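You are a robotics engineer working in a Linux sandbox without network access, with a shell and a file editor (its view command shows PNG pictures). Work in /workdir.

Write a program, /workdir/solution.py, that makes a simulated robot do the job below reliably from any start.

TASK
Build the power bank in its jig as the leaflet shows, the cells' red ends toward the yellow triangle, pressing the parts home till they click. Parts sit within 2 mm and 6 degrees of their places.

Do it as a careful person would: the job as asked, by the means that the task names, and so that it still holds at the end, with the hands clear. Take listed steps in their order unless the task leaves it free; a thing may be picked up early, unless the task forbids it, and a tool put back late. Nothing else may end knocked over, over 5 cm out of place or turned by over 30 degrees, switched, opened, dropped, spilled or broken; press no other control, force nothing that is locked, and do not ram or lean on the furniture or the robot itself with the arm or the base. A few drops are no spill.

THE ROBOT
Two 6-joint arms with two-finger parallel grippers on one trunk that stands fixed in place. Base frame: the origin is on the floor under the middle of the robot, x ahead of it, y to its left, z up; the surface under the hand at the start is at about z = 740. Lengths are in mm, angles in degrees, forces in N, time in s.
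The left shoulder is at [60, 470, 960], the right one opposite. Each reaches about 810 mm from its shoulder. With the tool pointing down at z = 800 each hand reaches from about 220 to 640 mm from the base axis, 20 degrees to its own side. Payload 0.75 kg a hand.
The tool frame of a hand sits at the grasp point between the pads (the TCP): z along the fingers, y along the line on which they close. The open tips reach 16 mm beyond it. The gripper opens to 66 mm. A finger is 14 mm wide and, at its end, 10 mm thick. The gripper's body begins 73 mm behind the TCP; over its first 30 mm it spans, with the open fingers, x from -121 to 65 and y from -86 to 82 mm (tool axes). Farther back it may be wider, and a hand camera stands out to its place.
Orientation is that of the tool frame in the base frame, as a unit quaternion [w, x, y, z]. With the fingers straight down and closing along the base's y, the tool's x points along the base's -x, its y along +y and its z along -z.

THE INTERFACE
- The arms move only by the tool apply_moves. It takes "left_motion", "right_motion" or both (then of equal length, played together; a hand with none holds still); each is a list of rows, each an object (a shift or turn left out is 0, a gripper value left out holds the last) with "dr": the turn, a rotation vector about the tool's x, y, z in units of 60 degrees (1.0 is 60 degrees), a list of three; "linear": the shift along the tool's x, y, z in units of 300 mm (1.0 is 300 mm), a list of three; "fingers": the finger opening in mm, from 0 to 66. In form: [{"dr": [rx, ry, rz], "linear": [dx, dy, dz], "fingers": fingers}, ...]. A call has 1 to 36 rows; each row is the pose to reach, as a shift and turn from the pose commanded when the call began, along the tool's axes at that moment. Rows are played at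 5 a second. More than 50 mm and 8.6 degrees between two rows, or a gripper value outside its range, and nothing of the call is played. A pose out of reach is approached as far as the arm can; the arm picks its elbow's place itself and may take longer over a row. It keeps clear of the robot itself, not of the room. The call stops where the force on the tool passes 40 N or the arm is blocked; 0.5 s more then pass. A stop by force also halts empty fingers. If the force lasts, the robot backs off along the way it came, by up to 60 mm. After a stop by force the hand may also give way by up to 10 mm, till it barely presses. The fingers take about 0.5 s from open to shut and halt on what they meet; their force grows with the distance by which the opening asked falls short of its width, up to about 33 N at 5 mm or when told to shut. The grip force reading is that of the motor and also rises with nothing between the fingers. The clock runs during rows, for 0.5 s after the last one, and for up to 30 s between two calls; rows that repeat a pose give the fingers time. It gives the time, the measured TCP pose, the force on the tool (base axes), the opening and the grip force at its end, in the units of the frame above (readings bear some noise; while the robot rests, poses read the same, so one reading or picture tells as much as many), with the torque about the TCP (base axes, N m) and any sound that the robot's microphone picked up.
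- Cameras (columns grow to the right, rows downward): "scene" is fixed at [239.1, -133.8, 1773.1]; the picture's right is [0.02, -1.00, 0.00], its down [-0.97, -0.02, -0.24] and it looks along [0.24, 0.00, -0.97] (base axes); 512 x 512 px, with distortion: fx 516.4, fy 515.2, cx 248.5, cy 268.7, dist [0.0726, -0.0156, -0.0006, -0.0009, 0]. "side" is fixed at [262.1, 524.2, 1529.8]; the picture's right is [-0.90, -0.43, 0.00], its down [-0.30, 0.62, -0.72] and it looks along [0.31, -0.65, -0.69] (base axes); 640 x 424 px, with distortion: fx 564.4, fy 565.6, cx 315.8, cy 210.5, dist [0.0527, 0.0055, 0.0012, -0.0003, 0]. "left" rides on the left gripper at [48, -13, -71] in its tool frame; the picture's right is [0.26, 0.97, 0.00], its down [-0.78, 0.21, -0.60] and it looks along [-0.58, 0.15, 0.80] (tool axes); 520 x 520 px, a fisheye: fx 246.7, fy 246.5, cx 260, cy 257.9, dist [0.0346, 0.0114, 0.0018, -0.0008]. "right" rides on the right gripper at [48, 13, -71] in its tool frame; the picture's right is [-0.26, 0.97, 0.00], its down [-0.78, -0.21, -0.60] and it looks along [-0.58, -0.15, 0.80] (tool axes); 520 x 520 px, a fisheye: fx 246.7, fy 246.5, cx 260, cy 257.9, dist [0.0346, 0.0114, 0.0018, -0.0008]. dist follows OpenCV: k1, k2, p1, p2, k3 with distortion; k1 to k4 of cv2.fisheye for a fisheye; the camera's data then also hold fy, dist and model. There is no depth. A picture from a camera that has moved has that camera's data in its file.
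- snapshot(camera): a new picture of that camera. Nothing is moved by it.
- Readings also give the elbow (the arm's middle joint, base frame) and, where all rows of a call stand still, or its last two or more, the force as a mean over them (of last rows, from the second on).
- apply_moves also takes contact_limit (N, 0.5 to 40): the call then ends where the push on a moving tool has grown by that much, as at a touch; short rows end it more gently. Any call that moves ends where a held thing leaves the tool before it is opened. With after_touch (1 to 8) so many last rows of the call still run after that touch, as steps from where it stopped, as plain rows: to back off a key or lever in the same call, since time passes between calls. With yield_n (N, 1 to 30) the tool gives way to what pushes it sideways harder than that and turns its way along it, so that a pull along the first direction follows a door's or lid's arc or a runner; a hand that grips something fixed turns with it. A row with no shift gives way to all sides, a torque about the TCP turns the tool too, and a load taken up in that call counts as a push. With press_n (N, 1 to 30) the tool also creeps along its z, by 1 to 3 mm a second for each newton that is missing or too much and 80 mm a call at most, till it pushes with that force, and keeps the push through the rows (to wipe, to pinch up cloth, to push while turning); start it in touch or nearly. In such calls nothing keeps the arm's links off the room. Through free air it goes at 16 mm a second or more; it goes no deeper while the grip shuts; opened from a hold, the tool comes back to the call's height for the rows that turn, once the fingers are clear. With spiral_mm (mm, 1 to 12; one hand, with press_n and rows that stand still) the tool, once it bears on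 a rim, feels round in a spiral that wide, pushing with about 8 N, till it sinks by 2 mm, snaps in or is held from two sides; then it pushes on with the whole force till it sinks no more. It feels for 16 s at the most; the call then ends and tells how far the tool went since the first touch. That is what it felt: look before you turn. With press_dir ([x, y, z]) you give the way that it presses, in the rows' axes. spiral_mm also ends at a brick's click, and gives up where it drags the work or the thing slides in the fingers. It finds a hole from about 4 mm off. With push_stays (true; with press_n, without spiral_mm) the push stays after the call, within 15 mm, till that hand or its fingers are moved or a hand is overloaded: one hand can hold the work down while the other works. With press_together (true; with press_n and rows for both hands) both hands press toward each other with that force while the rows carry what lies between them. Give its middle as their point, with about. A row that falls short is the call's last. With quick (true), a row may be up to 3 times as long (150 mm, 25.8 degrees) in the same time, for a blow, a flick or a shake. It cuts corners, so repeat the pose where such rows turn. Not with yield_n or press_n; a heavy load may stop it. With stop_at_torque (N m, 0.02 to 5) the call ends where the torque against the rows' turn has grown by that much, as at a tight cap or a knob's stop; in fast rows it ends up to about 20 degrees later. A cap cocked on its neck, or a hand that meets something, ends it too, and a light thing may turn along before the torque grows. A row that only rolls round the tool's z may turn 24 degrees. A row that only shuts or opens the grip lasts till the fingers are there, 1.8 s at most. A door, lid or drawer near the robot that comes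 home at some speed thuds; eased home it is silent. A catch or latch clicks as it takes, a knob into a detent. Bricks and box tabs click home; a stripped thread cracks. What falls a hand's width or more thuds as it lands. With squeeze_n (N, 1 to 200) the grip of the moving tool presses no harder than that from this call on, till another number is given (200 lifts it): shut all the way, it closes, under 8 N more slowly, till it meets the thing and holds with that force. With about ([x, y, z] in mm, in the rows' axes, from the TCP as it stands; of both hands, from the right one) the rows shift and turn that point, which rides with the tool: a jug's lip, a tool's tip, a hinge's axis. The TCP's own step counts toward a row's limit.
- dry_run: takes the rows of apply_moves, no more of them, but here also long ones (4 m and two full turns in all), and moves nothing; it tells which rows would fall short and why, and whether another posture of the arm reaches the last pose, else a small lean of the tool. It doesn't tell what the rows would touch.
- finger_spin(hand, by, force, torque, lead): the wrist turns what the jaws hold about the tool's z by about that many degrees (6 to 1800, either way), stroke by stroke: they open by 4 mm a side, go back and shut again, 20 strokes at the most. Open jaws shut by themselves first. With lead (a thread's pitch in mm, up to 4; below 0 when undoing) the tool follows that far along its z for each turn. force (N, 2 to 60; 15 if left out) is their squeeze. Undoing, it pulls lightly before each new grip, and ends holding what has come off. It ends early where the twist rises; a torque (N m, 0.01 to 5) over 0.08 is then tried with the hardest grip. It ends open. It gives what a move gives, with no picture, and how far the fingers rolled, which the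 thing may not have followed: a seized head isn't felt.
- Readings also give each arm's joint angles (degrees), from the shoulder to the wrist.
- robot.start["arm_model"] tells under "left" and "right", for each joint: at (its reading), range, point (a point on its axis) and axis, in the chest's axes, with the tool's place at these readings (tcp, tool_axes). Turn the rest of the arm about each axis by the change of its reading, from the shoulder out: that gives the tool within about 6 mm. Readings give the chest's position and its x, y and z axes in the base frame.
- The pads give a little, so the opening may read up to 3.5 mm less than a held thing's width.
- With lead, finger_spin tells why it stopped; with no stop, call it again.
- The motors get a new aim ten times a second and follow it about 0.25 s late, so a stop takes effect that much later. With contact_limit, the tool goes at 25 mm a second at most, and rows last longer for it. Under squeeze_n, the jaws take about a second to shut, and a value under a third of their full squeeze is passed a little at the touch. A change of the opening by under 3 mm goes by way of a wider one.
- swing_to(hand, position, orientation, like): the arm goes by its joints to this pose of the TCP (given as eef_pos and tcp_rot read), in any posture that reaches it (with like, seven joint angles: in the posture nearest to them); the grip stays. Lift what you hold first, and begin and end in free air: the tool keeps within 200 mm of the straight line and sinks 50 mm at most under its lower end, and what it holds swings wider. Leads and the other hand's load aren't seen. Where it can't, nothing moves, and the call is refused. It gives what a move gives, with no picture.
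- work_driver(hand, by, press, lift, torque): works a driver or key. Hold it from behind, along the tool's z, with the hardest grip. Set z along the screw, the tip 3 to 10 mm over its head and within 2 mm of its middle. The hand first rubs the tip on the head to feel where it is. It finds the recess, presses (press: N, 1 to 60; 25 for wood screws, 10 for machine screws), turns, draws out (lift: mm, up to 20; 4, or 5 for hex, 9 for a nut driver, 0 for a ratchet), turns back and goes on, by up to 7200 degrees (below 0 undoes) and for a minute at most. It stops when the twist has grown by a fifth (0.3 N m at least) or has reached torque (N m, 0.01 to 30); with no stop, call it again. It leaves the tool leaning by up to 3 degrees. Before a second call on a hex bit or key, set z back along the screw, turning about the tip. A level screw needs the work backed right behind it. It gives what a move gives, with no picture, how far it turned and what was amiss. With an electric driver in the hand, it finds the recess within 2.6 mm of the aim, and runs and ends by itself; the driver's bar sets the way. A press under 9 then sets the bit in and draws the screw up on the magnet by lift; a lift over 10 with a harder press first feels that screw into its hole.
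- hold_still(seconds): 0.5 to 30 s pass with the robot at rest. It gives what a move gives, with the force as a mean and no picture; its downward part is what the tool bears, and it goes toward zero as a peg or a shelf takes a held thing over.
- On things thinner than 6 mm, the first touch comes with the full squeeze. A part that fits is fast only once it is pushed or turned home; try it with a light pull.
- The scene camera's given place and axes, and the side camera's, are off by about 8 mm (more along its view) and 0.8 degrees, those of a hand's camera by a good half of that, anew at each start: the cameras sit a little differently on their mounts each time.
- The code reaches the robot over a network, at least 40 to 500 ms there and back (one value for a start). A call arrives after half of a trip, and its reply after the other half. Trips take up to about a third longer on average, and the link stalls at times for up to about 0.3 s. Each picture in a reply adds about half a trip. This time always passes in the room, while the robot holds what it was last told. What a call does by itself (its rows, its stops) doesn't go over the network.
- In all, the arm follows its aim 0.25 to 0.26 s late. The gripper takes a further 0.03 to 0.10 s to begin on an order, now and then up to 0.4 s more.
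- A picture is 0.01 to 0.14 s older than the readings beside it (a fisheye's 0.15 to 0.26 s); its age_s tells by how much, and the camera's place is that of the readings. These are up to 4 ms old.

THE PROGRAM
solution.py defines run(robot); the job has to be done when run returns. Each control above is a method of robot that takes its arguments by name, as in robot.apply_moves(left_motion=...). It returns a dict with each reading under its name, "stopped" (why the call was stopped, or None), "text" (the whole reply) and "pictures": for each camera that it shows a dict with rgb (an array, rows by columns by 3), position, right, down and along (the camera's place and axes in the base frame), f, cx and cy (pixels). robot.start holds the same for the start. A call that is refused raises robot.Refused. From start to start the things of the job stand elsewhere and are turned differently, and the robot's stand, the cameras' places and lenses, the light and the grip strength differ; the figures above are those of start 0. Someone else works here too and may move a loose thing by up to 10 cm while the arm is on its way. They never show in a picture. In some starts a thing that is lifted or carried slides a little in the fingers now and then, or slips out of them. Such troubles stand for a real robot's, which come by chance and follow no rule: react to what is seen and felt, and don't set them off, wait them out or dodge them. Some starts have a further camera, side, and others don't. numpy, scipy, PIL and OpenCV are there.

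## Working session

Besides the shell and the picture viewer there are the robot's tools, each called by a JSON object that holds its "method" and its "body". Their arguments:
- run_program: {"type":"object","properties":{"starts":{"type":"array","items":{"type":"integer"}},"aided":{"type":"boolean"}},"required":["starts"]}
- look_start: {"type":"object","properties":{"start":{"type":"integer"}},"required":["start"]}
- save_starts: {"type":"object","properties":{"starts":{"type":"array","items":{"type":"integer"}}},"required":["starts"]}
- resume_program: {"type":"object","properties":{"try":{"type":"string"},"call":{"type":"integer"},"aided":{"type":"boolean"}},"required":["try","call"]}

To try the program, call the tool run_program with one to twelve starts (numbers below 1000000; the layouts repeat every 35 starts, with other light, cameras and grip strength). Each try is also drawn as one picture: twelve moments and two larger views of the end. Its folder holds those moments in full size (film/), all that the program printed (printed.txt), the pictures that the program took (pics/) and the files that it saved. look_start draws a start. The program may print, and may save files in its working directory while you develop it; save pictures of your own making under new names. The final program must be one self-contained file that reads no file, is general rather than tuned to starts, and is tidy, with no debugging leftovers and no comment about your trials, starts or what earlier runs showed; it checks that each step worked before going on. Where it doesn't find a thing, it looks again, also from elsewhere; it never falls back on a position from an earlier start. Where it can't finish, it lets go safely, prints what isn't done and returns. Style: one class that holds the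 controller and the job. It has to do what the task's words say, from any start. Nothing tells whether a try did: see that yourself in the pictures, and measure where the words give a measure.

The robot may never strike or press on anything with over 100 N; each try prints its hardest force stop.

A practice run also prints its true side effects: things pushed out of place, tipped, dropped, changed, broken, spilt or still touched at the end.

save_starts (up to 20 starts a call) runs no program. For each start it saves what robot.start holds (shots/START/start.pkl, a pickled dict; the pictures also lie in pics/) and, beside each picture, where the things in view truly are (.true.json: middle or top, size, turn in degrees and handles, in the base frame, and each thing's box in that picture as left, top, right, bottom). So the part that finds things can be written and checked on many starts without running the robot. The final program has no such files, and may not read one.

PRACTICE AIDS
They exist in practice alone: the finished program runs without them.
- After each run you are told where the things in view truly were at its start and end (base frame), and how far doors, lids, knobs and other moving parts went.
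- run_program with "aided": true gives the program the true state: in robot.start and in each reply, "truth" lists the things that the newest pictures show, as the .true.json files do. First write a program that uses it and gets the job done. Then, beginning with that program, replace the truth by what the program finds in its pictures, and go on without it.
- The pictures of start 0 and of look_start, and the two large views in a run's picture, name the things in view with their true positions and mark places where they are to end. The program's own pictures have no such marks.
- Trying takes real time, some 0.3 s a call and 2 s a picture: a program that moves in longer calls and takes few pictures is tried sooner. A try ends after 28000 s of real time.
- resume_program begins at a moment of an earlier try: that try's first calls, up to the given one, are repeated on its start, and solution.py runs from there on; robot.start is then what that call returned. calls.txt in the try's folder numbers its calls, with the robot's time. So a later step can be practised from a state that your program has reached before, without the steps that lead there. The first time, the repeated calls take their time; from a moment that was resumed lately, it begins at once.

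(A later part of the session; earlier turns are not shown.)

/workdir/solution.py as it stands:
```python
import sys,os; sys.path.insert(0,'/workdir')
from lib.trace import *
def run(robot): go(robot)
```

{"method": "run_program", "body": {"starts": [14,15,16,20,22,27,28,29,30,32,33,34], "aided": true}}

```text
start 14: the program ran to its end; ended at 1938 s after 634 calls; force stops 1, the hardest at 40 N; side effects: none; picture: runs/039_start14/film.png
truly, at the start (base frame, mm): lower shell middle [328.0, 93.0, 760.0], turned -90.0 degrees; upper shell middle [328.0, 13.0, 759.0], turned -90.0 degrees; lithium cell middle [274.0, -61.0, 754.0], turned -90.0 degrees; lithium cell middle [613.0, -158.0, 749.0], turned 18.0 degrees; lithium cell middle [516.0, 10.0, 754.0], turned -1.0 degrees; lithium cell middle [403.0, -161.0, 753.0], turned -15.0 degrees; charge board middle [480.0, 93.0, 755.0], turned -90.0 degrees; charge indicator middle [480.0, 35.0, 758.0], turned -90.0 degrees; power button middle [580.0, 18.0, 747.0], turned -176.0 degrees; indicator window middle [480.0, -55.0, 755.0], turned -90.0 degrees; port panel middle [549.0, -140.0, 752.0], turned -19.0 degrees; torch panel middle [287.0, -167.0, 752.0], turned 64.0 degrees; pressure plate middle [465.0, -283.0, 757.0], turned -90.0 degrees; replacement screen middle [305.0, -283.0, 754.0], turned -90.0 degrees; power bank parts board middle [380.0, -15.0, 751.0], turned -90.0 degrees; power bank jig middle [365.0, 200.0, 753.0], turned -90.0 degrees
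truly, at the end (base frame, mm): lower shell middle [365.0, 200.0, 767.0], turned -90.0 degrees; upper shell middle [365.0, 200.0, 777.0], turned -90.0 degrees; lithium cell middle [342.0, 211.0, 771.0], turned -90.0 degrees; lithium cell middle [410.0, 189.0, 772.0], turned -90.0 degrees; lithium cell middle [342.0, 189.0, 771.0], turned -91.0 degrees; lithium cell middle [410.0, 211.0, 771.0], turned -90.0 degrees; charge board middle [296.0, 200.0, 771.0], turned -90.0 degrees; charge indicator middle [296.0, 207.0, 775.0], turned -89.0 degrees; power button middle [296.0, 188.0, 777.0], turned 117.0 degrees; indicator window middle [296.0, 207.0, 784.0], turned -90.0 degrees; port panel middle [280.0, 200.0, 771.0], turned -90.0 degrees; torch panel middle [450.0, 200.0, 771.0], turned -90.0 degrees; clamp bar middle [301.0, -692.0, 758.0], turned -90.0 degrees; bed pad middle [305.0, -467.0, 755.0], turned -90.0 degrees; clamp bar middle [301.0, -748.0, 758.0], turned -90.0 degrees; thumb nut middle [419.0, -692.0, 752.0], turned -90.0 degrees
The power bank is built.

start 15: the program ran to its end; ended at 869 s after 213 calls; force stops 0; side effects: none; picture: runs/039_start15/film.png
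truly, at the start (base frame, mm): lower shell middle [328.0, -57.0, 760.0], turned -90.0 degrees; upper shell middle [328.0, -137.0, 759.0], turned -90.0 degrees; lithium cell middle [523.0, -225.0, 754.0], turned -164.0 degrees; lithium cell middle [425.0, -231.0, 754.0], turned -90.0 degrees; lithium cell middle [640.0, -284.0, 749.0], turned 172.0 degrees; lithium cell middle [393.0, -319.0, 753.0], turned 163.0 degrees; charge board middle [480.0, -57.0, 755.0], turned -90.0 degrees; charge indicator middle [480.0, -115.0, 758.0], turned -90.0 degrees; power button middle [640.0, -188.0, 747.0], turned 145.0 degrees; indicator window middle [480.0, -205.0, 755.0], turned -90.0 degrees; port panel middle [566.0, -53.0, 749.0], turned -52.0 degrees; torch panel middle [286.0, -356.0, 749.0], turned -127.0 degrees; power bank jig middle [365.0, 50.0, 753.0], turned -90.0 degrees; power bank parts board middle [380.0, -165.0, 751.0], turned -90.0 degrees; replacement screen middle [305.0, -433.0, 754.0], turned -90.0 degrees; pressure plate middle [465.0, -433.0, 757.0], turned -90.0 degrees
truly, at the end (base frame, mm): lower shell middle [368.0, -5.0, 758.0], turned -90.0 degrees; upper shell middle [328.0, -137.0, 759.0], turned -90.0 degrees; lithium cell middle [523.0, -225.0, 754.0], turned -164.0 degrees; lithium cell middle [425.0, -231.0, 754.0], turned -90.0 degrees; lithium cell middle [640.0, -284.0, 749.0], turned 172.0 degrees; lithium cell middle [393.0, -319.0, 753.0], turned 163.0 degrees; charge board middle [480.0, -57.0, 755.0], turned -90.0 degrees; charge indicator middle [480.0, -115.0, 758.0], turned -90.0 degrees; power button middle [640.0, -188.0, 747.0], turned 145.0 degrees; indicator window middle [480.0, -205.0, 755.0], turned -90.0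 degrees; port panel middle [566.0, -53.0, 749.0], turned -52.0 degrees; torch panel middle [286.0, -356.0, 749.0], turned -127.0 degrees; bed pad middle [305.0, -617.0, 755.0], turned -90.0 degrees; purple phone middle [305.0, -525.0, 757.0], turned -90.0 degrees; folded blue t-shirt middle [405.0, 646.0, 769.0], turned -89.0 degrees; end stop middle [430.0, -619.0, 760.0], turned -90.0 degrees
Stopped: the lower shell is not built in: the lower shell lies where the hands cannot take it.
Not built in: lower shell, cell, cell, cell, cell, charge board, indicator, button, torch panel, port panel, upper shell, window.

start 16: the program ran to its end; ended at 2204 s after 810 calls; force stops 0; side effects: none; picture: runs/039_start16/film.png
truly, at the start (base frame, mm): lower shell middle [315.0, 90.0, 760.0], turned -91.0 degrees; upper shell middle [313.0, 10.0, 759.0], turned -91.0 degrees; lithium cell middle [258.0, -63.0, 754.0], turned -91.0 degrees; lithium cell middle [422.0, -199.0, 749.0], turned 107.0 degrees; lithium cell middle [609.0, -109.0, 749.0], turned -155.0 degrees; lithium cell middle [243.0, -123.0, 755.0], turned 94.0 degrees; charge board middle [467.0, 87.0, 755.0], turned -91.0 degrees; charge indicator middle [466.0, 29.0, 758.0], turned -91.0 degrees; power button middle [532.0, -186.0, 747.0], turned -134.0 degrees; indicator window middle [464.0, -60.0, 755.0], turned -91.0 degrees; port panel middle [541.0, -42.0, 749.0], turned -113.0 degrees; torch panel middle [421.0, -49.0, 754.0], turned 149.0 degrees; power bank jig middle [365.0, 200.0, 753.0], turned -90.0 degrees; power bank parts board middle [365.0, -19.0, 751.0], turned -91.0 degrees; replacement screen middle [305.0, -283.0, 754.0], turned -90.0 degrees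; power bank leaflet middle [682.0, 249.0, 873.0], turned -82.0 degrees
truly, at the end (base frame, mm): lower shell middle [365.0, 200.0, 767.0], turned -90.0 degrees; upper shell middle [365.0, 200.0, 777.0], turned -90.0 degrees; lithium cell middle [410.0, 211.0, 771.0], turned -89.0 degrees; lithium cell middle [342.0, 211.0, 771.0], turned -89.0 degrees; lithium cell middle [410.0, 189.0, 771.0], turned -89.0 degrees; lithium cell middle [342.0, 189.0, 771.0], turned -90.0 degrees; charge board middle [295.0, 200.0, 771.0], turned -90.0 degrees; charge indicator middle [295.0, 207.0, 775.0], turned -90.0 degrees; power button middle [295.0, 188.0, 777.0], turned -78.0 degrees; indicator window middle [295.0, 207.0, 784.0], turned -90.0 degrees; port panel middle [280.0, 200.0, 771.0], turned -90.0 degrees; torch panel middle [450.0, 200.0, 771.0], turned -90.0 degrees; clamp bar middle [301.0, -692.0, 758.0], turned -90.0 degrees; clamp bar middle [301.0, -748.0, 758.0], turned -90.0 degrees; bed pad middle [305.0, -467.0, 755.0], turned -90.0 degrees; thumb nut middle [419.0, -692.0, 752.0], turned -90.0 degrees
The power bank is built.

start 20: the program ran to its end; ended at 2165 s after 819 calls; force stops 0; side effects: none; picture: runs/039_start20/film.png
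truly, at the start (base frame, mm): lower shell middle [346.0, 89.0, 760.0], turned -90.0 degrees; upper shell middle [328.0, 13.0, 759.0], turned -90.0 degrees; lithium cell middle [269.0, -199.0, 749.0], turned 72.0 degrees; lithium cell middle [340.0, -193.0, 749.0], turned 0.0 degrees; lithium cell middle [548.0, 148.0, 749.0], turned 80.0 degrees; lithium cell middle [310.0, -89.0, 754.0], turned -19.0 degrees; charge board middle [480.0, 93.0, 755.0], turned -90.0 degrees; charge indicator middle [480.0, 35.0, 758.0], turned -90.0 degrees; power button middle [518.0, -111.0, 752.0], turned -38.0 degrees; indicator window middle [480.0, -55.0, 755.0], turned -90.0 degrees; port panel middle [443.0, -185.0, 749.0], turned -34.0 degrees; torch panel middle [687.0, -169.0, 749.0], turned 20.0 degrees; power bank parts board middle [380.0, -15.0, 751.0], turned -90.0 degrees; power bank jig middle [365.0, 200.0, 753.0], turned -90.0 degrees; replacement screen middle [305.0, -283.0, 754.0], turned -90.0 degrees; pressure plate middle [465.0, -283.0, 757.0], turned -90.0 degrees
truly, at the end (base frame, mm): lower shell middle [365.0, 201.0, 767.0], turned -90.0 degrees; upper shell middle [365.0, 201.0, 777.0], turned -90.0 degrees; lithium cell middle [342.0, 212.0, 771.0], turned -90.0 degrees; lithium cell middle [342.0, 190.0, 772.0], turned -89.0 degrees; lithium cell middle [410.0, 189.0, 771.0], turned -90.0 degrees; lithium cell middle [411.0, 212.0, 771.0], turned 90.0 degrees; charge board middle [296.0, 201.0, 771.0], turned -90.0 degrees; charge indicator middle [296.0, 208.0, 775.0], turned -90.0 degrees; power button middle [296.0, 189.0, 777.0], turned -135.0 degrees; indicator window middle [296.0, 208.0, 784.0], turned -93.0 degrees; port panel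 middle [280.0, 201.0, 771.0], turned -90.0 degrees; torch panel middle [450.0, 200.0, 771.0], turned -90.0 degrees; clamp bar middle [301.0, -692.0, 758.0], turned -90.0 degrees; bed pad middle [305.0, -467.0, 755.0], turned -90.0 degrees; clamp bar middle [301.0, -748.0, 758.0], turned -90.0 degrees; thumb nut middle [419.0, -692.0, 752.0], turned -90.0 degrees
The power bank is built.

start 22: the program ran to its end; ended at 1977 s after 746 calls; force stops 0; side effects: none; picture: runs/039_start22/film.png
truly, at the start (base frame, mm): lower shell middle [328.0, 93.0, 760.0], turned -90.0 degrees; upper shell middle [328.0, 13.0, 759.0], turned -90.0 degrees; lithium cell middle [557.0, -179.0, 749.0], turned -97.0 degrees; lithium cell middle [394.0, -190.0, 749.0], turned -152.0 degrees; lithium cell middle [325.0, -140.0, 754.0], turned 44.0 degrees; lithium cell middle [652.0, -110.0, 749.0], turned 98.0 degrees; charge board middle [480.0, 93.0, 755.0], turned -90.0 degrees; charge indicator middle [480.0, 35.0, 758.0], turned -90.0 degrees; power button middle [291.0, -198.0, 747.0], turned -69.0 degrees; indicator window middle [480.0, -55.0, 755.0], turned -90.0 degrees; port panel middle [441.0, 30.0, 754.0], turned 88.0 degrees; torch panel middle [547.0, 72.0, 752.0], turned 0.0 degrees; power bank parts board middle [380.0, -15.0, 751.0], turned -90.0 degrees; power bank jig middle [365.0, 200.0, 753.0], turned -90.0 degrees; replacement screen middle [305.0, -283.0, 754.0], turned -90.0 degrees; pressure plate middle [465.0, -283.0, 757.0], turned -90.0 degrees
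truly, at the end (base frame, mm): lower shell middle [364.0, 200.0, 767.0], turned -90.0 degrees; upper shell middle [364.0, 200.0, 777.0], turned -90.0 degrees; lithium cell middle [409.0, 212.0, 772.0], turned -90.0 degrees; lithium cell middle [341.0, 212.0, 771.0], turned -90.0 degrees; lithium cell middle [341.0, 189.0, 771.0], turned -89.0 degrees; lithium cell middle [409.0, 189.0, 771.0], turned -89.0 degrees; charge board middle [295.0, 200.0, 771.0], turned -90.0 degrees; charge indicator middle [295.0, 207.0, 775.0], turned -90.0 degrees; power button middle [295.0, 188.0, 777.0], turned 130.0 degrees; indicator window middle [295.0, 207.0, 784.0], turned -89.0 degrees; port panel middle [279.0, 200.0, 771.0], turned -90.0 degrees; torch panel middle [449.0, 201.0, 771.0], turned -90.0 degrees; clamp bar middle [301.0, -692.0, 758.0], turned -90.0 degrees; bed pad middle [305.0, -467.0, 755.0], turned -90.0 degrees; thumb nut middle [419.0, -692.0, 752.0], turned -90.0 degrees; clamp bar middle [301.0, -748.0, 758.0], turned -90.0 degrees
The power bank is built.

start 27: the program ran to its end; ended at 1322 s after 398 calls; force stops 0; side effects: none; picture: runs/039_start27/film.png
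truly, at the start (base frame, mm): lower shell middle [328.0, -57.0, 760.0], turned -90.0 degrees; upper shell middle [328.0, -137.0, 759.0], turned -90.0 degrees; lithium cell middle [600.0, -225.0, 749.0], turned -81.0 degrees; lithium cell middle [316.0, -256.0, 754.0], turned 154.0 degrees; lithium cell middle [527.0, -82.0, 754.0], turned -152.0 degrees; lithium cell middle [271.0, -342.0, 749.0], turned -68.0 degrees; charge board middle [480.0, -57.0, 755.0], turned -90.0 degrees; charge indicator middle [480.0, -115.0, 758.0], turned -90.0 degrees; power button middle [589.0, -351.0, 747.0], turned -30.0 degrees; indicator window middle [480.0, -205.0, 755.0], turned -90.0 degrees; port panel middle [540.0, -313.0, 749.0], turned 65.0 degrees; torch panel middle [360.0, -356.0, 749.0], turned -29.0 degrees; power bank jig middle [365.0, 50.0, 753.0], turned -90.0 degrees; power bank parts board middle [380.0, -165.0, 751.0], turned -90.0 degrees; pressure plate middle [465.0, -433.0, 757.0], turned -90.0 degrees; replacement screen middle [305.0, -433.0, 754.0], turned -90.0 degrees
truly, at the end (base frame, mm): lower shell middle [365.0, 50.0, 767.0], turned -90.0 degrees; upper shell middle [332.0, -129.0, 759.0], turned -90.0 degrees; lithium cell middle [410.0, 39.0, 772.0], turned -91.0 degrees; lithium cell middle [410.0, 62.0, 771.0], turned -90.0 degrees; lithium cell middle [342.0, 39.0, 771.0], turned -90.0 degrees; lithium cell middle [342.0, 61.0, 771.0], turned -89.0 degrees; charge board middle [295.0, 50.0, 771.0], turned -90.0 degrees; charge indicator middle [295.0, 57.0, 775.0], turned -89.0 degrees; power button middle [591.0, -437.0, 747.0], turned -30.0 degrees; indicator window middle [480.0, -205.0, 755.0], turned -90.0 degrees; port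 panel middle [540.0, -313.0, 749.0], turned 65.0 degrees; torch panel middle [360.0, -356.0, 749.0], turned -29.0 degrees; bed pad middle [305.0, -617.0, 755.0], turned -90.0 degrees; purple phone middle [305.0, -525.0, 757.0], turned -90.0 degrees; folded blue t-shirt middle [405.0, 646.0, 769.0], turned -89.0 degrees; folded blue t-shirt middle [411.0, 638.0, 749.0], turned -91.0 degrees
Stopped: the button is not built in: the button lies where the hands cannot take it.
Not built in: button, torch panel, port panel, upper shell, window.

start 28: the program ran to its end; ended at 2181 s after 789 calls; force stops 0; side effects: none; picture: runs/039_start28/film.png
truly, at the start (base frame, mm): lower shell middle [378.0, -57.0, 760.0], turned -90.0 degrees; upper shell middle [378.0, -137.0, 759.0], turned -90.0 degrees; lithium cell middle [466.0, -332.0, 752.0], turned 23.0 degrees; lithium cell middle [311.0, -345.0, 749.0], turned 84.0 degrees; lithium cell middle [398.0, -329.0, 752.0], turned -17.0 degrees; lithium cell middle [426.0, -233.0, 754.0], turned -85.0 degrees; charge board middle [530.0, -57.0, 755.0], turned -90.0 degrees; charge indicator middle [530.0, -115.0, 758.0], turned -90.0 degrees; power button middle [711.0, -302.0, 747.0], turned -51.0 degrees; indicator window middle [530.0, -205.0, 755.0], turned -90.0 degrees; port panel middle [678.0, -241.0, 749.0], turned 6.0 degrees; torch panel middle [648.0, -105.0, 749.0], turned -85.0 degrees; power bank jig middle [415.0, 50.0, 753.0], turned -90.0 degrees; power bank parts board middle [430.0, -165.0, 751.0], turned -90.0 degrees; replacement screen middle [355.0, -433.0, 754.0], turned -90.0 degrees; pressure plate middle [515.0, -433.0, 757.0], turned -90.0 degrees
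truly, at the end (base frame, mm): lower shell middle [415.0, 50.0, 767.0], turned -90.0 degrees; upper shell middle [415.0, 50.0, 777.0], turned -90.0 degrees; lithium cell middle [460.0, 39.0, 771.0], turned -90.0 degrees; lithium cell middle [392.0, 61.0, 771.0], turned -90.0 degrees; lithium cell middle [392.0, 39.0, 772.0], turned -91.0 degrees; lithium cell middle [461.0, 61.0, 771.0], turned 90.0 degrees; charge board middle [346.0, 50.0, 771.0], turned -90.0 degrees; charge indicator middle [346.0, 57.0, 775.0], turned -90.0 degrees; power button middle [346.0, 38.0, 777.0], turned 8.0 degrees; indicator window middle [346.0, 57.0, 784.0], turned -90.0 degrees; port panel middle [330.0, 50.0, 771.0], turned -90.0 degrees; torch panel middle [500.0, 50.0, 771.0], turned -90.0 degrees; bed pad middle [355.0, -617.0, 755.0], turned -90.0 degrees; purple phone middle [355.0, -525.0, 757.0], turned -90.0 degrees; folded blue t-shirt middle [455.0, 646.0, 769.0], turned -89.0 degrees; phone board middle [435.0, -525.0, 746.0], turned -90.0 degrees
The power bank is built.

start 29: the program ran to its end; ended at 1793 s after 595 calls; force stops 1, the hardest at 42 N; side effects: none; picture: runs/039_start29/film.png
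truly, at the start (base frame, mm): lower shell middle [328.0, -57.0, 760.0], turned -90.0 degrees; upper shell middle [328.0, -137.0, 759.0], turned -90.0 degrees; lithium cell middle [442.0, -48.0, 754.0], turned 4.0 degrees; lithium cell middle [269.0, -345.0, 749.0], turned 149.0 degrees; lithium cell middle [671.0, -264.0, 749.0], turned 117.0 degrees; lithium cell middle [588.0, -11.0, 749.0], turned 23.0 degrees; charge board middle [480.0, -57.0, 755.0], turned -90.0 degrees; charge indicator middle [480.0, -115.0, 758.0], turned -90.0 degrees; power button middle [434.0, -252.0, 752.0], turned -149.0 degrees; indicator window middle [480.0, -205.0, 755.0], turned -90.0 degrees; port panel middle [582.0, -367.0, 749.0], turned -4.0 degrees; torch panel middle [368.0, -351.0, 749.0], turned 23.0 degrees; power bank jig middle [365.0, 50.0, 753.0], turned -90.0 degrees; replacement screen middle [305.0, -433.0, 754.0], turned -90.0 degrees; pressure plate middle [465.0, -433.0, 757.0], turned -90.0 degrees; purple phone middle [305.0, -525.0, 757.0], turned -90.0 degrees
truly, at the end (base frame, mm): lower shell middle [365.0, 50.0, 767.0], turned -90.0 degrees; upper shell middle [365.0, 50.0, 777.0], turned -90.0 degrees; lithium cell middle [410.0, 61.0, 771.0], turned -90.0 degrees; lithium cell middle [342.0, 61.0, 771.0], turned -90.0 degrees; lithium cell middle [342.0, 39.0, 771.0], turned -90.0 degrees; lithium cell middle [410.0, 39.0, 771.0], turned -90.0 degrees; charge board middle [296.0, 50.0, 771.0], turned -90.0 degrees; charge indicator middle [296.0, 57.0, 775.0], turned -91.0 degrees; power button middle [295.0, 38.0, 777.0], turned 153.0 degrees; indicator window middle [296.0, 57.0, 784.0], turned -90.0 degrees; port panel middle [280.0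, 50.0, 771.0], turned -90.0 degrees; torch panel middle [450.0, 50.0, 771.0], turned -90.0 degrees; bed pad middle [305.0, -617.0, 755.0], turned -90.0 degrees; purple phone middle [305.0, -525.0, 757.0], turned -90.0 degrees; folded blue t-shirt middle [405.0, 646.0, 769.0], turned -89.0 degrees; folded blue t-shirt middle [411.0, 638.0, 749.0], turned -91.0 degrees
The power bank is built.

start 30: the program ran to its end; ended at 1669 s after 601 calls; force stops 3, the hardest at 40 N; side effects: none; picture: runs/039_start30/film.png
truly, at the start (base frame, mm): lower shell middle [328.0, -57.0, 760.0], turned -90.0 degrees; upper shell middle [328.0, -137.0, 759.0], turned -90.0 degrees; lithium cell middle [311.0, -228.0, 754.0], turned 11.0 degrees; lithium cell middle [275.0, -304.0, 754.0], turned 105.0 degrees; lithium cell middle [522.0, -168.0, 754.0], turned 159.0 degrees; lithium cell middle [372.0, -271.0, 754.0], turned -90.0 degrees; charge board middle [480.0, -57.0, 755.0], turned -90.0 degrees; charge indicator middle [480.0, -115.0, 758.0], turned -90.0 degrees; power button middle [359.0, -336.0, 747.0], turned -150.0 degrees; indicator window middle [480.0, -205.0, 755.0], turned -90.0 degrees; port panel middle [711.0, -212.0, 749.0], turned -146.0 degrees; torch panel middle [552.0, -354.0, 749.0], turned 63.0 degrees; pressure plate middle [465.0, -433.0, 757.0], turned -90.0 degrees; replacement screen middle [305.0, -433.0, 754.0], turned -90.0 degrees; phone board middle [385.0, -525.0, 746.0], turned -90.0 degrees; foam pad middle [465.0, -525.0, 755.0], turned -90.0 degrees
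truly, at the end (base frame, mm): lower shell middle [365.0, 50.0, 767.0], turned -90.0 degrees; upper shell middle [365.0, 50.0, 777.0], turned -90.0 degrees; lithium cell middle [342.0, 61.0, 771.0], turned -90.0 degrees; lithium cell middle [411.0, 61.0, 771.0], turned -90.0 degrees; lithium cell middle [411.0, 39.0, 771.0], turned -91.0 degrees; lithium cell middle [342.0, 39.0, 771.0], turned -90.0 degrees; charge board middle [296.0, 50.0, 771.0], turned -90.0 degrees; charge indicator middle [296.0, 57.0, 775.0], turned -90.0 degrees; power button middle [296.0, 38.0, 777.0], turned 151.0 degrees; indicator window middle [296.0, 57.0, 784.0], turned -90.0 degrees; port panel middle [280.0, 50.0, 771.0], turned -90.0 degrees; torch panel middle [450.0, 50.0, 771.0], turned -90.0 degrees; bed pad middle [305.0, -617.0, 755.0], turned -90.0 degrees; purple phone middle [305.0, -525.0, 757.0], turned -90.0 degrees; folded blue t-shirt middle [405.0, 646.0, 769.0], turned -89.0 degrees; end stop middle [430.0, -619.0, 760.0], turned -90.0 degrees
The power bank is built.

start 32: the program ran to its end; ended at 1691 s after 640 calls; force stops 0; side effects: none; picture: runs/039_start32/film.png
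truly, at the start (base frame, mm): lower shell middle [328.0, 93.0, 760.0], turned -90.0 degrees; upper shell middle [328.0, 13.0, 759.0], turned -90.0 degrees; lithium cell middle [601.0, -185.0, 749.0], turned 158.0 degrees; lithium cell middle [447.0, -162.0, 753.0], turned -14.0 degrees; lithium cell middle [481.0, -87.0, 754.0], turned -89.0 degrees; lithium cell middle [443.0, -46.0, 754.0], turned -172.0 degrees; charge board middle [480.0, 93.0, 755.0], turned -90.0 degrees; charge indicator middle [480.0, 35.0, 758.0], turned -90.0 degrees; power button middle [305.0, -69.0, 752.0], turned -169.0 degrees; indicator window middle [480.0, -55.0, 755.0], turned -90.0 degrees; port panel middle [543.0, 24.0, 752.0], turned 157.0 degrees; torch panel middle [541.0, -163.0, 749.0], turned -4.0 degrees; power bank jig middle [365.0, 200.0, 753.0], turned -90.0 degrees; power bank parts board middle [380.0, -15.0, 751.0], turned -90.0 degrees; pressure plate middle [465.0, -283.0, 757.0], turned -90.0 degrees; replacement screen middle [305.0, -283.0, 754.0], turned -90.0 degrees
truly, at the end (base frame, mm): lower shell middle [364.0, 200.0, 767.0], turned -90.0 degrees; upper shell middle [364.0, 200.0, 777.0], turned -90.0 degrees; lithium cell middle [341.0, 189.0, 772.0], turned -89.0 degrees; lithium cell middle [341.0, 212.0, 771.0], turned -90.0 degrees; lithium cell middle [409.0, 189.0, 772.0], turned -87.0 degrees; lithium cell middle [409.0, 211.0, 771.0], turned -89.0 degrees; charge board middle [294.0, 200.0, 771.0], turned -90.0 degrees; charge indicator middle [294.0, 207.0, 775.0], turned -90.0 degrees; power button middle [294.0, 188.0, 777.0], turned 162.0 degrees; indicator window middle [294.0, 208.0, 784.0], turned -90.0 degrees; port panel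 middle [279.0, 200.0, 771.0], turned -90.0 degrees; torch panel middle [449.0, 200.0, 771.0], turned -90.0 degrees; clamp bar middle [301.0, -692.0, 758.0], turned -90.0 degrees; bed pad middle [305.0, -467.0, 755.0], turned -90.0 degrees; clamp bar middle [301.0, -748.0, 758.0], turned -90.0 degrees; thumb nut middle [419.0, -692.0, 752.0], turned -90.0 degrees
The power bank is built.

start 33: the program ran to its end; ended at 3002 s after 861 calls; force stops 0; side effects: pb cell2 on the floor; picture: runs/039_start33/film.png
truly, at the start (base frame, mm): lower shell middle [328.0, -7.0, 760.0], turned -90.0 degrees; upper shell middle [328.0, -87.0, 759.0], turned -90.0 degrees; lithium cell middle [328.0, -133.0, 754.0], turned -89.0 degrees; lithium cell middle [573.0, -26.0, 749.0], turned 172.0 degrees; lithium cell middle [594.0, -269.0, 749.0], turned 155.0 degrees; lithium cell middle [325.0, -316.0, 749.0], turned 54.0 degrees; charge board middle [480.0, -7.0, 755.0], turned -90.0 degrees; charge indicator middle [480.0, -65.0, 758.0], turned -90.0 degrees; power button middle [431.0, -303.0, 747.0], turned -100.0 degrees; indicator window middle [480.0, -155.0, 755.0], turned -90.0 degrees; port panel middle [523.0, 87.0, 749.0], turned -75.0 degrees; torch panel middle [350.0, -189.0, 754.0], turned 34.0 degrees; power bank jig middle [365.0, 100.0, 753.0], turned -90.0 degrees; power bank parts board middle [380.0, -115.0, 751.0], turned -90.0 degrees; replacement screen middle [305.0, -383.0, 754.0], turned -90.0 degrees
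truly, at the end (base frame, mm): lower shell middle [365.0, 100.0, 767.0], turned -90.0 degrees; upper shell middle [328.0, -86.0, 759.0], turned -90.0 degrees; lithium cell middle [342.0, 89.0, 771.0], turned -89.0 degrees; lithium cell middle [342.0, 111.0, 771.0], turned -91.0 degrees; lithium cell middle [199.0, 164.0, 9.0], turned 63.0 degrees; lithium cell middle [410.0, 111.0, 771.0], turned 90.0 degrees; charge board middle [480.0, -7.0, 755.0], turned -90.0 degrees; charge indicator middle [480.0, -65.0, 758.0], turned -90.0 degrees; power button middle [431.0, -303.0, 747.0], turned -100.0 degrees; indicator window middle [480.0, -155.0, 755.0], turned -90.0 degrees; port panel middle [523.0, 87.0, 749.0], turned -75.0 degrees; torch panel middle [350.0, -189.0, 754.0], turned 34.0 degrees; power bank jig middle [365.0, 100.0, 753.0], turned -90.0 degrees; bed pad middle [305.0, -567.0, 755.0], turned -90.0 degrees; end stop middle [430.0, -569.0, 760.0], turned -90.0 degrees; purple phone middle [305.0, -475.0, 757.0], turned -90.0 degrees
CRASH ^^^^^^^^^^^^^^^
  File "/workdir/v/built.py", line 1109, in play
    reply = self.note(self.robot.apply_moves(**{arm.name + "_motion": rows}, **options))
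                      ~~~~~~~~~~~~~~~~~~~~~~^^^^^^^^^^^^^^^^^^^^^^^^^^^^^^^^^^^^^^^^^^^
  File "/workdir/lib/trace.py", line 15, in g
    if s.clock>s.cap:raise TimeoutError('cap')
                     ^^^^^^^^^^^^^^^^^^^^^^^^^
TimeoutError: cap

start 34: the program ran to its end; ended at 1936 s after 729 calls; force stops 1, the hardest at 40 N; side effects: none; picture: runs/039_start34/film.png
truly, at the start (base frame, mm): lower shell middle [378.0, -57.0, 760.0], turned -90.0 degrees; upper shell middle [378.0, -137.0, 759.0], turned -90.0 degrees; lithium cell middle [324.0, -211.0, 754.0], turned -90.0 degrees; lithium cell middle [324.0, -271.0, 754.0], turned -90.0 degrees; lithium cell middle [455.0, -345.0, 749.0], turned -150.0 degrees; lithium cell middle [387.0, -300.0, 754.0], turned -177.0 degrees; charge board middle [530.0, -57.0, 755.0], turned -90.0 degrees; charge indicator middle [530.0, -115.0, 758.0], turned -90.0 degrees; power button middle [628.0, -183.0, 747.0], turned -53.0 degrees; indicator window middle [530.0, -205.0, 755.0], turned -90.0 degrees; port panel middle [496.0, -14.0, 749.0], turned 4.0 degrees; torch panel middle [335.0, -347.0, 749.0], turned 49.0 degrees; power bank parts board middle [430.0, -165.0, 751.0], turned -90.0 degrees; replacement screen middle [355.0, -433.0, 754.0], turned -90.0 degrees; pressure plate middle [515.0, -433.0, 757.0], turned -90.0 degrees; power bank jig middle [415.0, 50.0, 753.0], turned -90.0 degrees
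truly, at the end (base frame, mm): lower shell middle [415.0, 50.0, 767.0], turned -90.0 degrees; upper shell middle [415.0, 50.0, 777.0], turned -90.0 degrees; lithium cell middle [392.0, 39.0, 771.0], turned -90.0 degrees; lithium cell middle [460.0, 39.0, 771.0], turned -89.0 degrees; lithium cell middle [392.0, 61.0, 771.0], turned -90.0 degrees; lithium cell middle [460.0, 61.0, 772.0], turned -89.0 degrees; charge board middle [346.0, 50.0, 771.0], turned -90.0 degrees; charge indicator middle [346.0, 57.0, 775.0], turned -90.0 degrees; power button middle [346.0, 38.0, 777.0], turned 56.0 degrees; indicator window middle [346.0, 57.0, 784.0], turned -90.0 degrees; port panel middle [330.0, 50.0, 771.0], turned -90.0 degrees; torch panel middle [500.0, 50.0, 771.0], turned -90.0 degrees; bed pad middle [355.0, -617.0, 755.0], turned -90.0 degrees; purple phone middle [355.0, -525.0, 757.0], turned -90.0 degrees; folded blue t-shirt middle [455.0, 646.0, 769.0], turned -89.0 degrees; phone board middle [435.0, -525.0, 746.0], turned -90.0 degrees
The power bank is built.
```

```bash
cd /workdir; ls; wc -l src/*.py; cat build.sh
```

```text
__pycache__
an1.py
an2.py
an27.py
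an27b.py
an29.py
an3.py
an30.py
an31.py
an32.py
an4.py
an_trk.py
build.sh
ed.py
ev1.py
ev2.py
ev3.py
ev4.py
ev5.py
ev6.py
ev7.py
ev8.py
fm.py
fv.py
lg
lib
meas.pkl
meas.py
mk1.py
pics
plantest.py
py
runs
scratch
sfm.py
shots
sol_trace.py
sol_wig.py
solution.py
src
src_old1
src_old2
src_old3
src_old4
src_old5
start0
t1.py
t10.py
t11.py
t2.py
t20.py
t21.py
t22.py
t3.py
t4.py
t5.py
t6.py
t7.py
t8.py
t9.py
tab.py
tab2.py
tools_montage.py
v
    85 src/a_head.py
    61 src/b_solids.py
    86 src/c_models.py
   257 src/d_vision.py
    75 src/e_arms.py
   198 src/f_grips.py
   199 src/g_search.py
   283 src/h_control.py
   348 src/i_sight.py
   170 src/j_plan.py
   392 src/k_job.py
   116 src/l_run.py
  2270 total
#!/bin/bash
cd /workdir; cat src/*.py > solution.py
```

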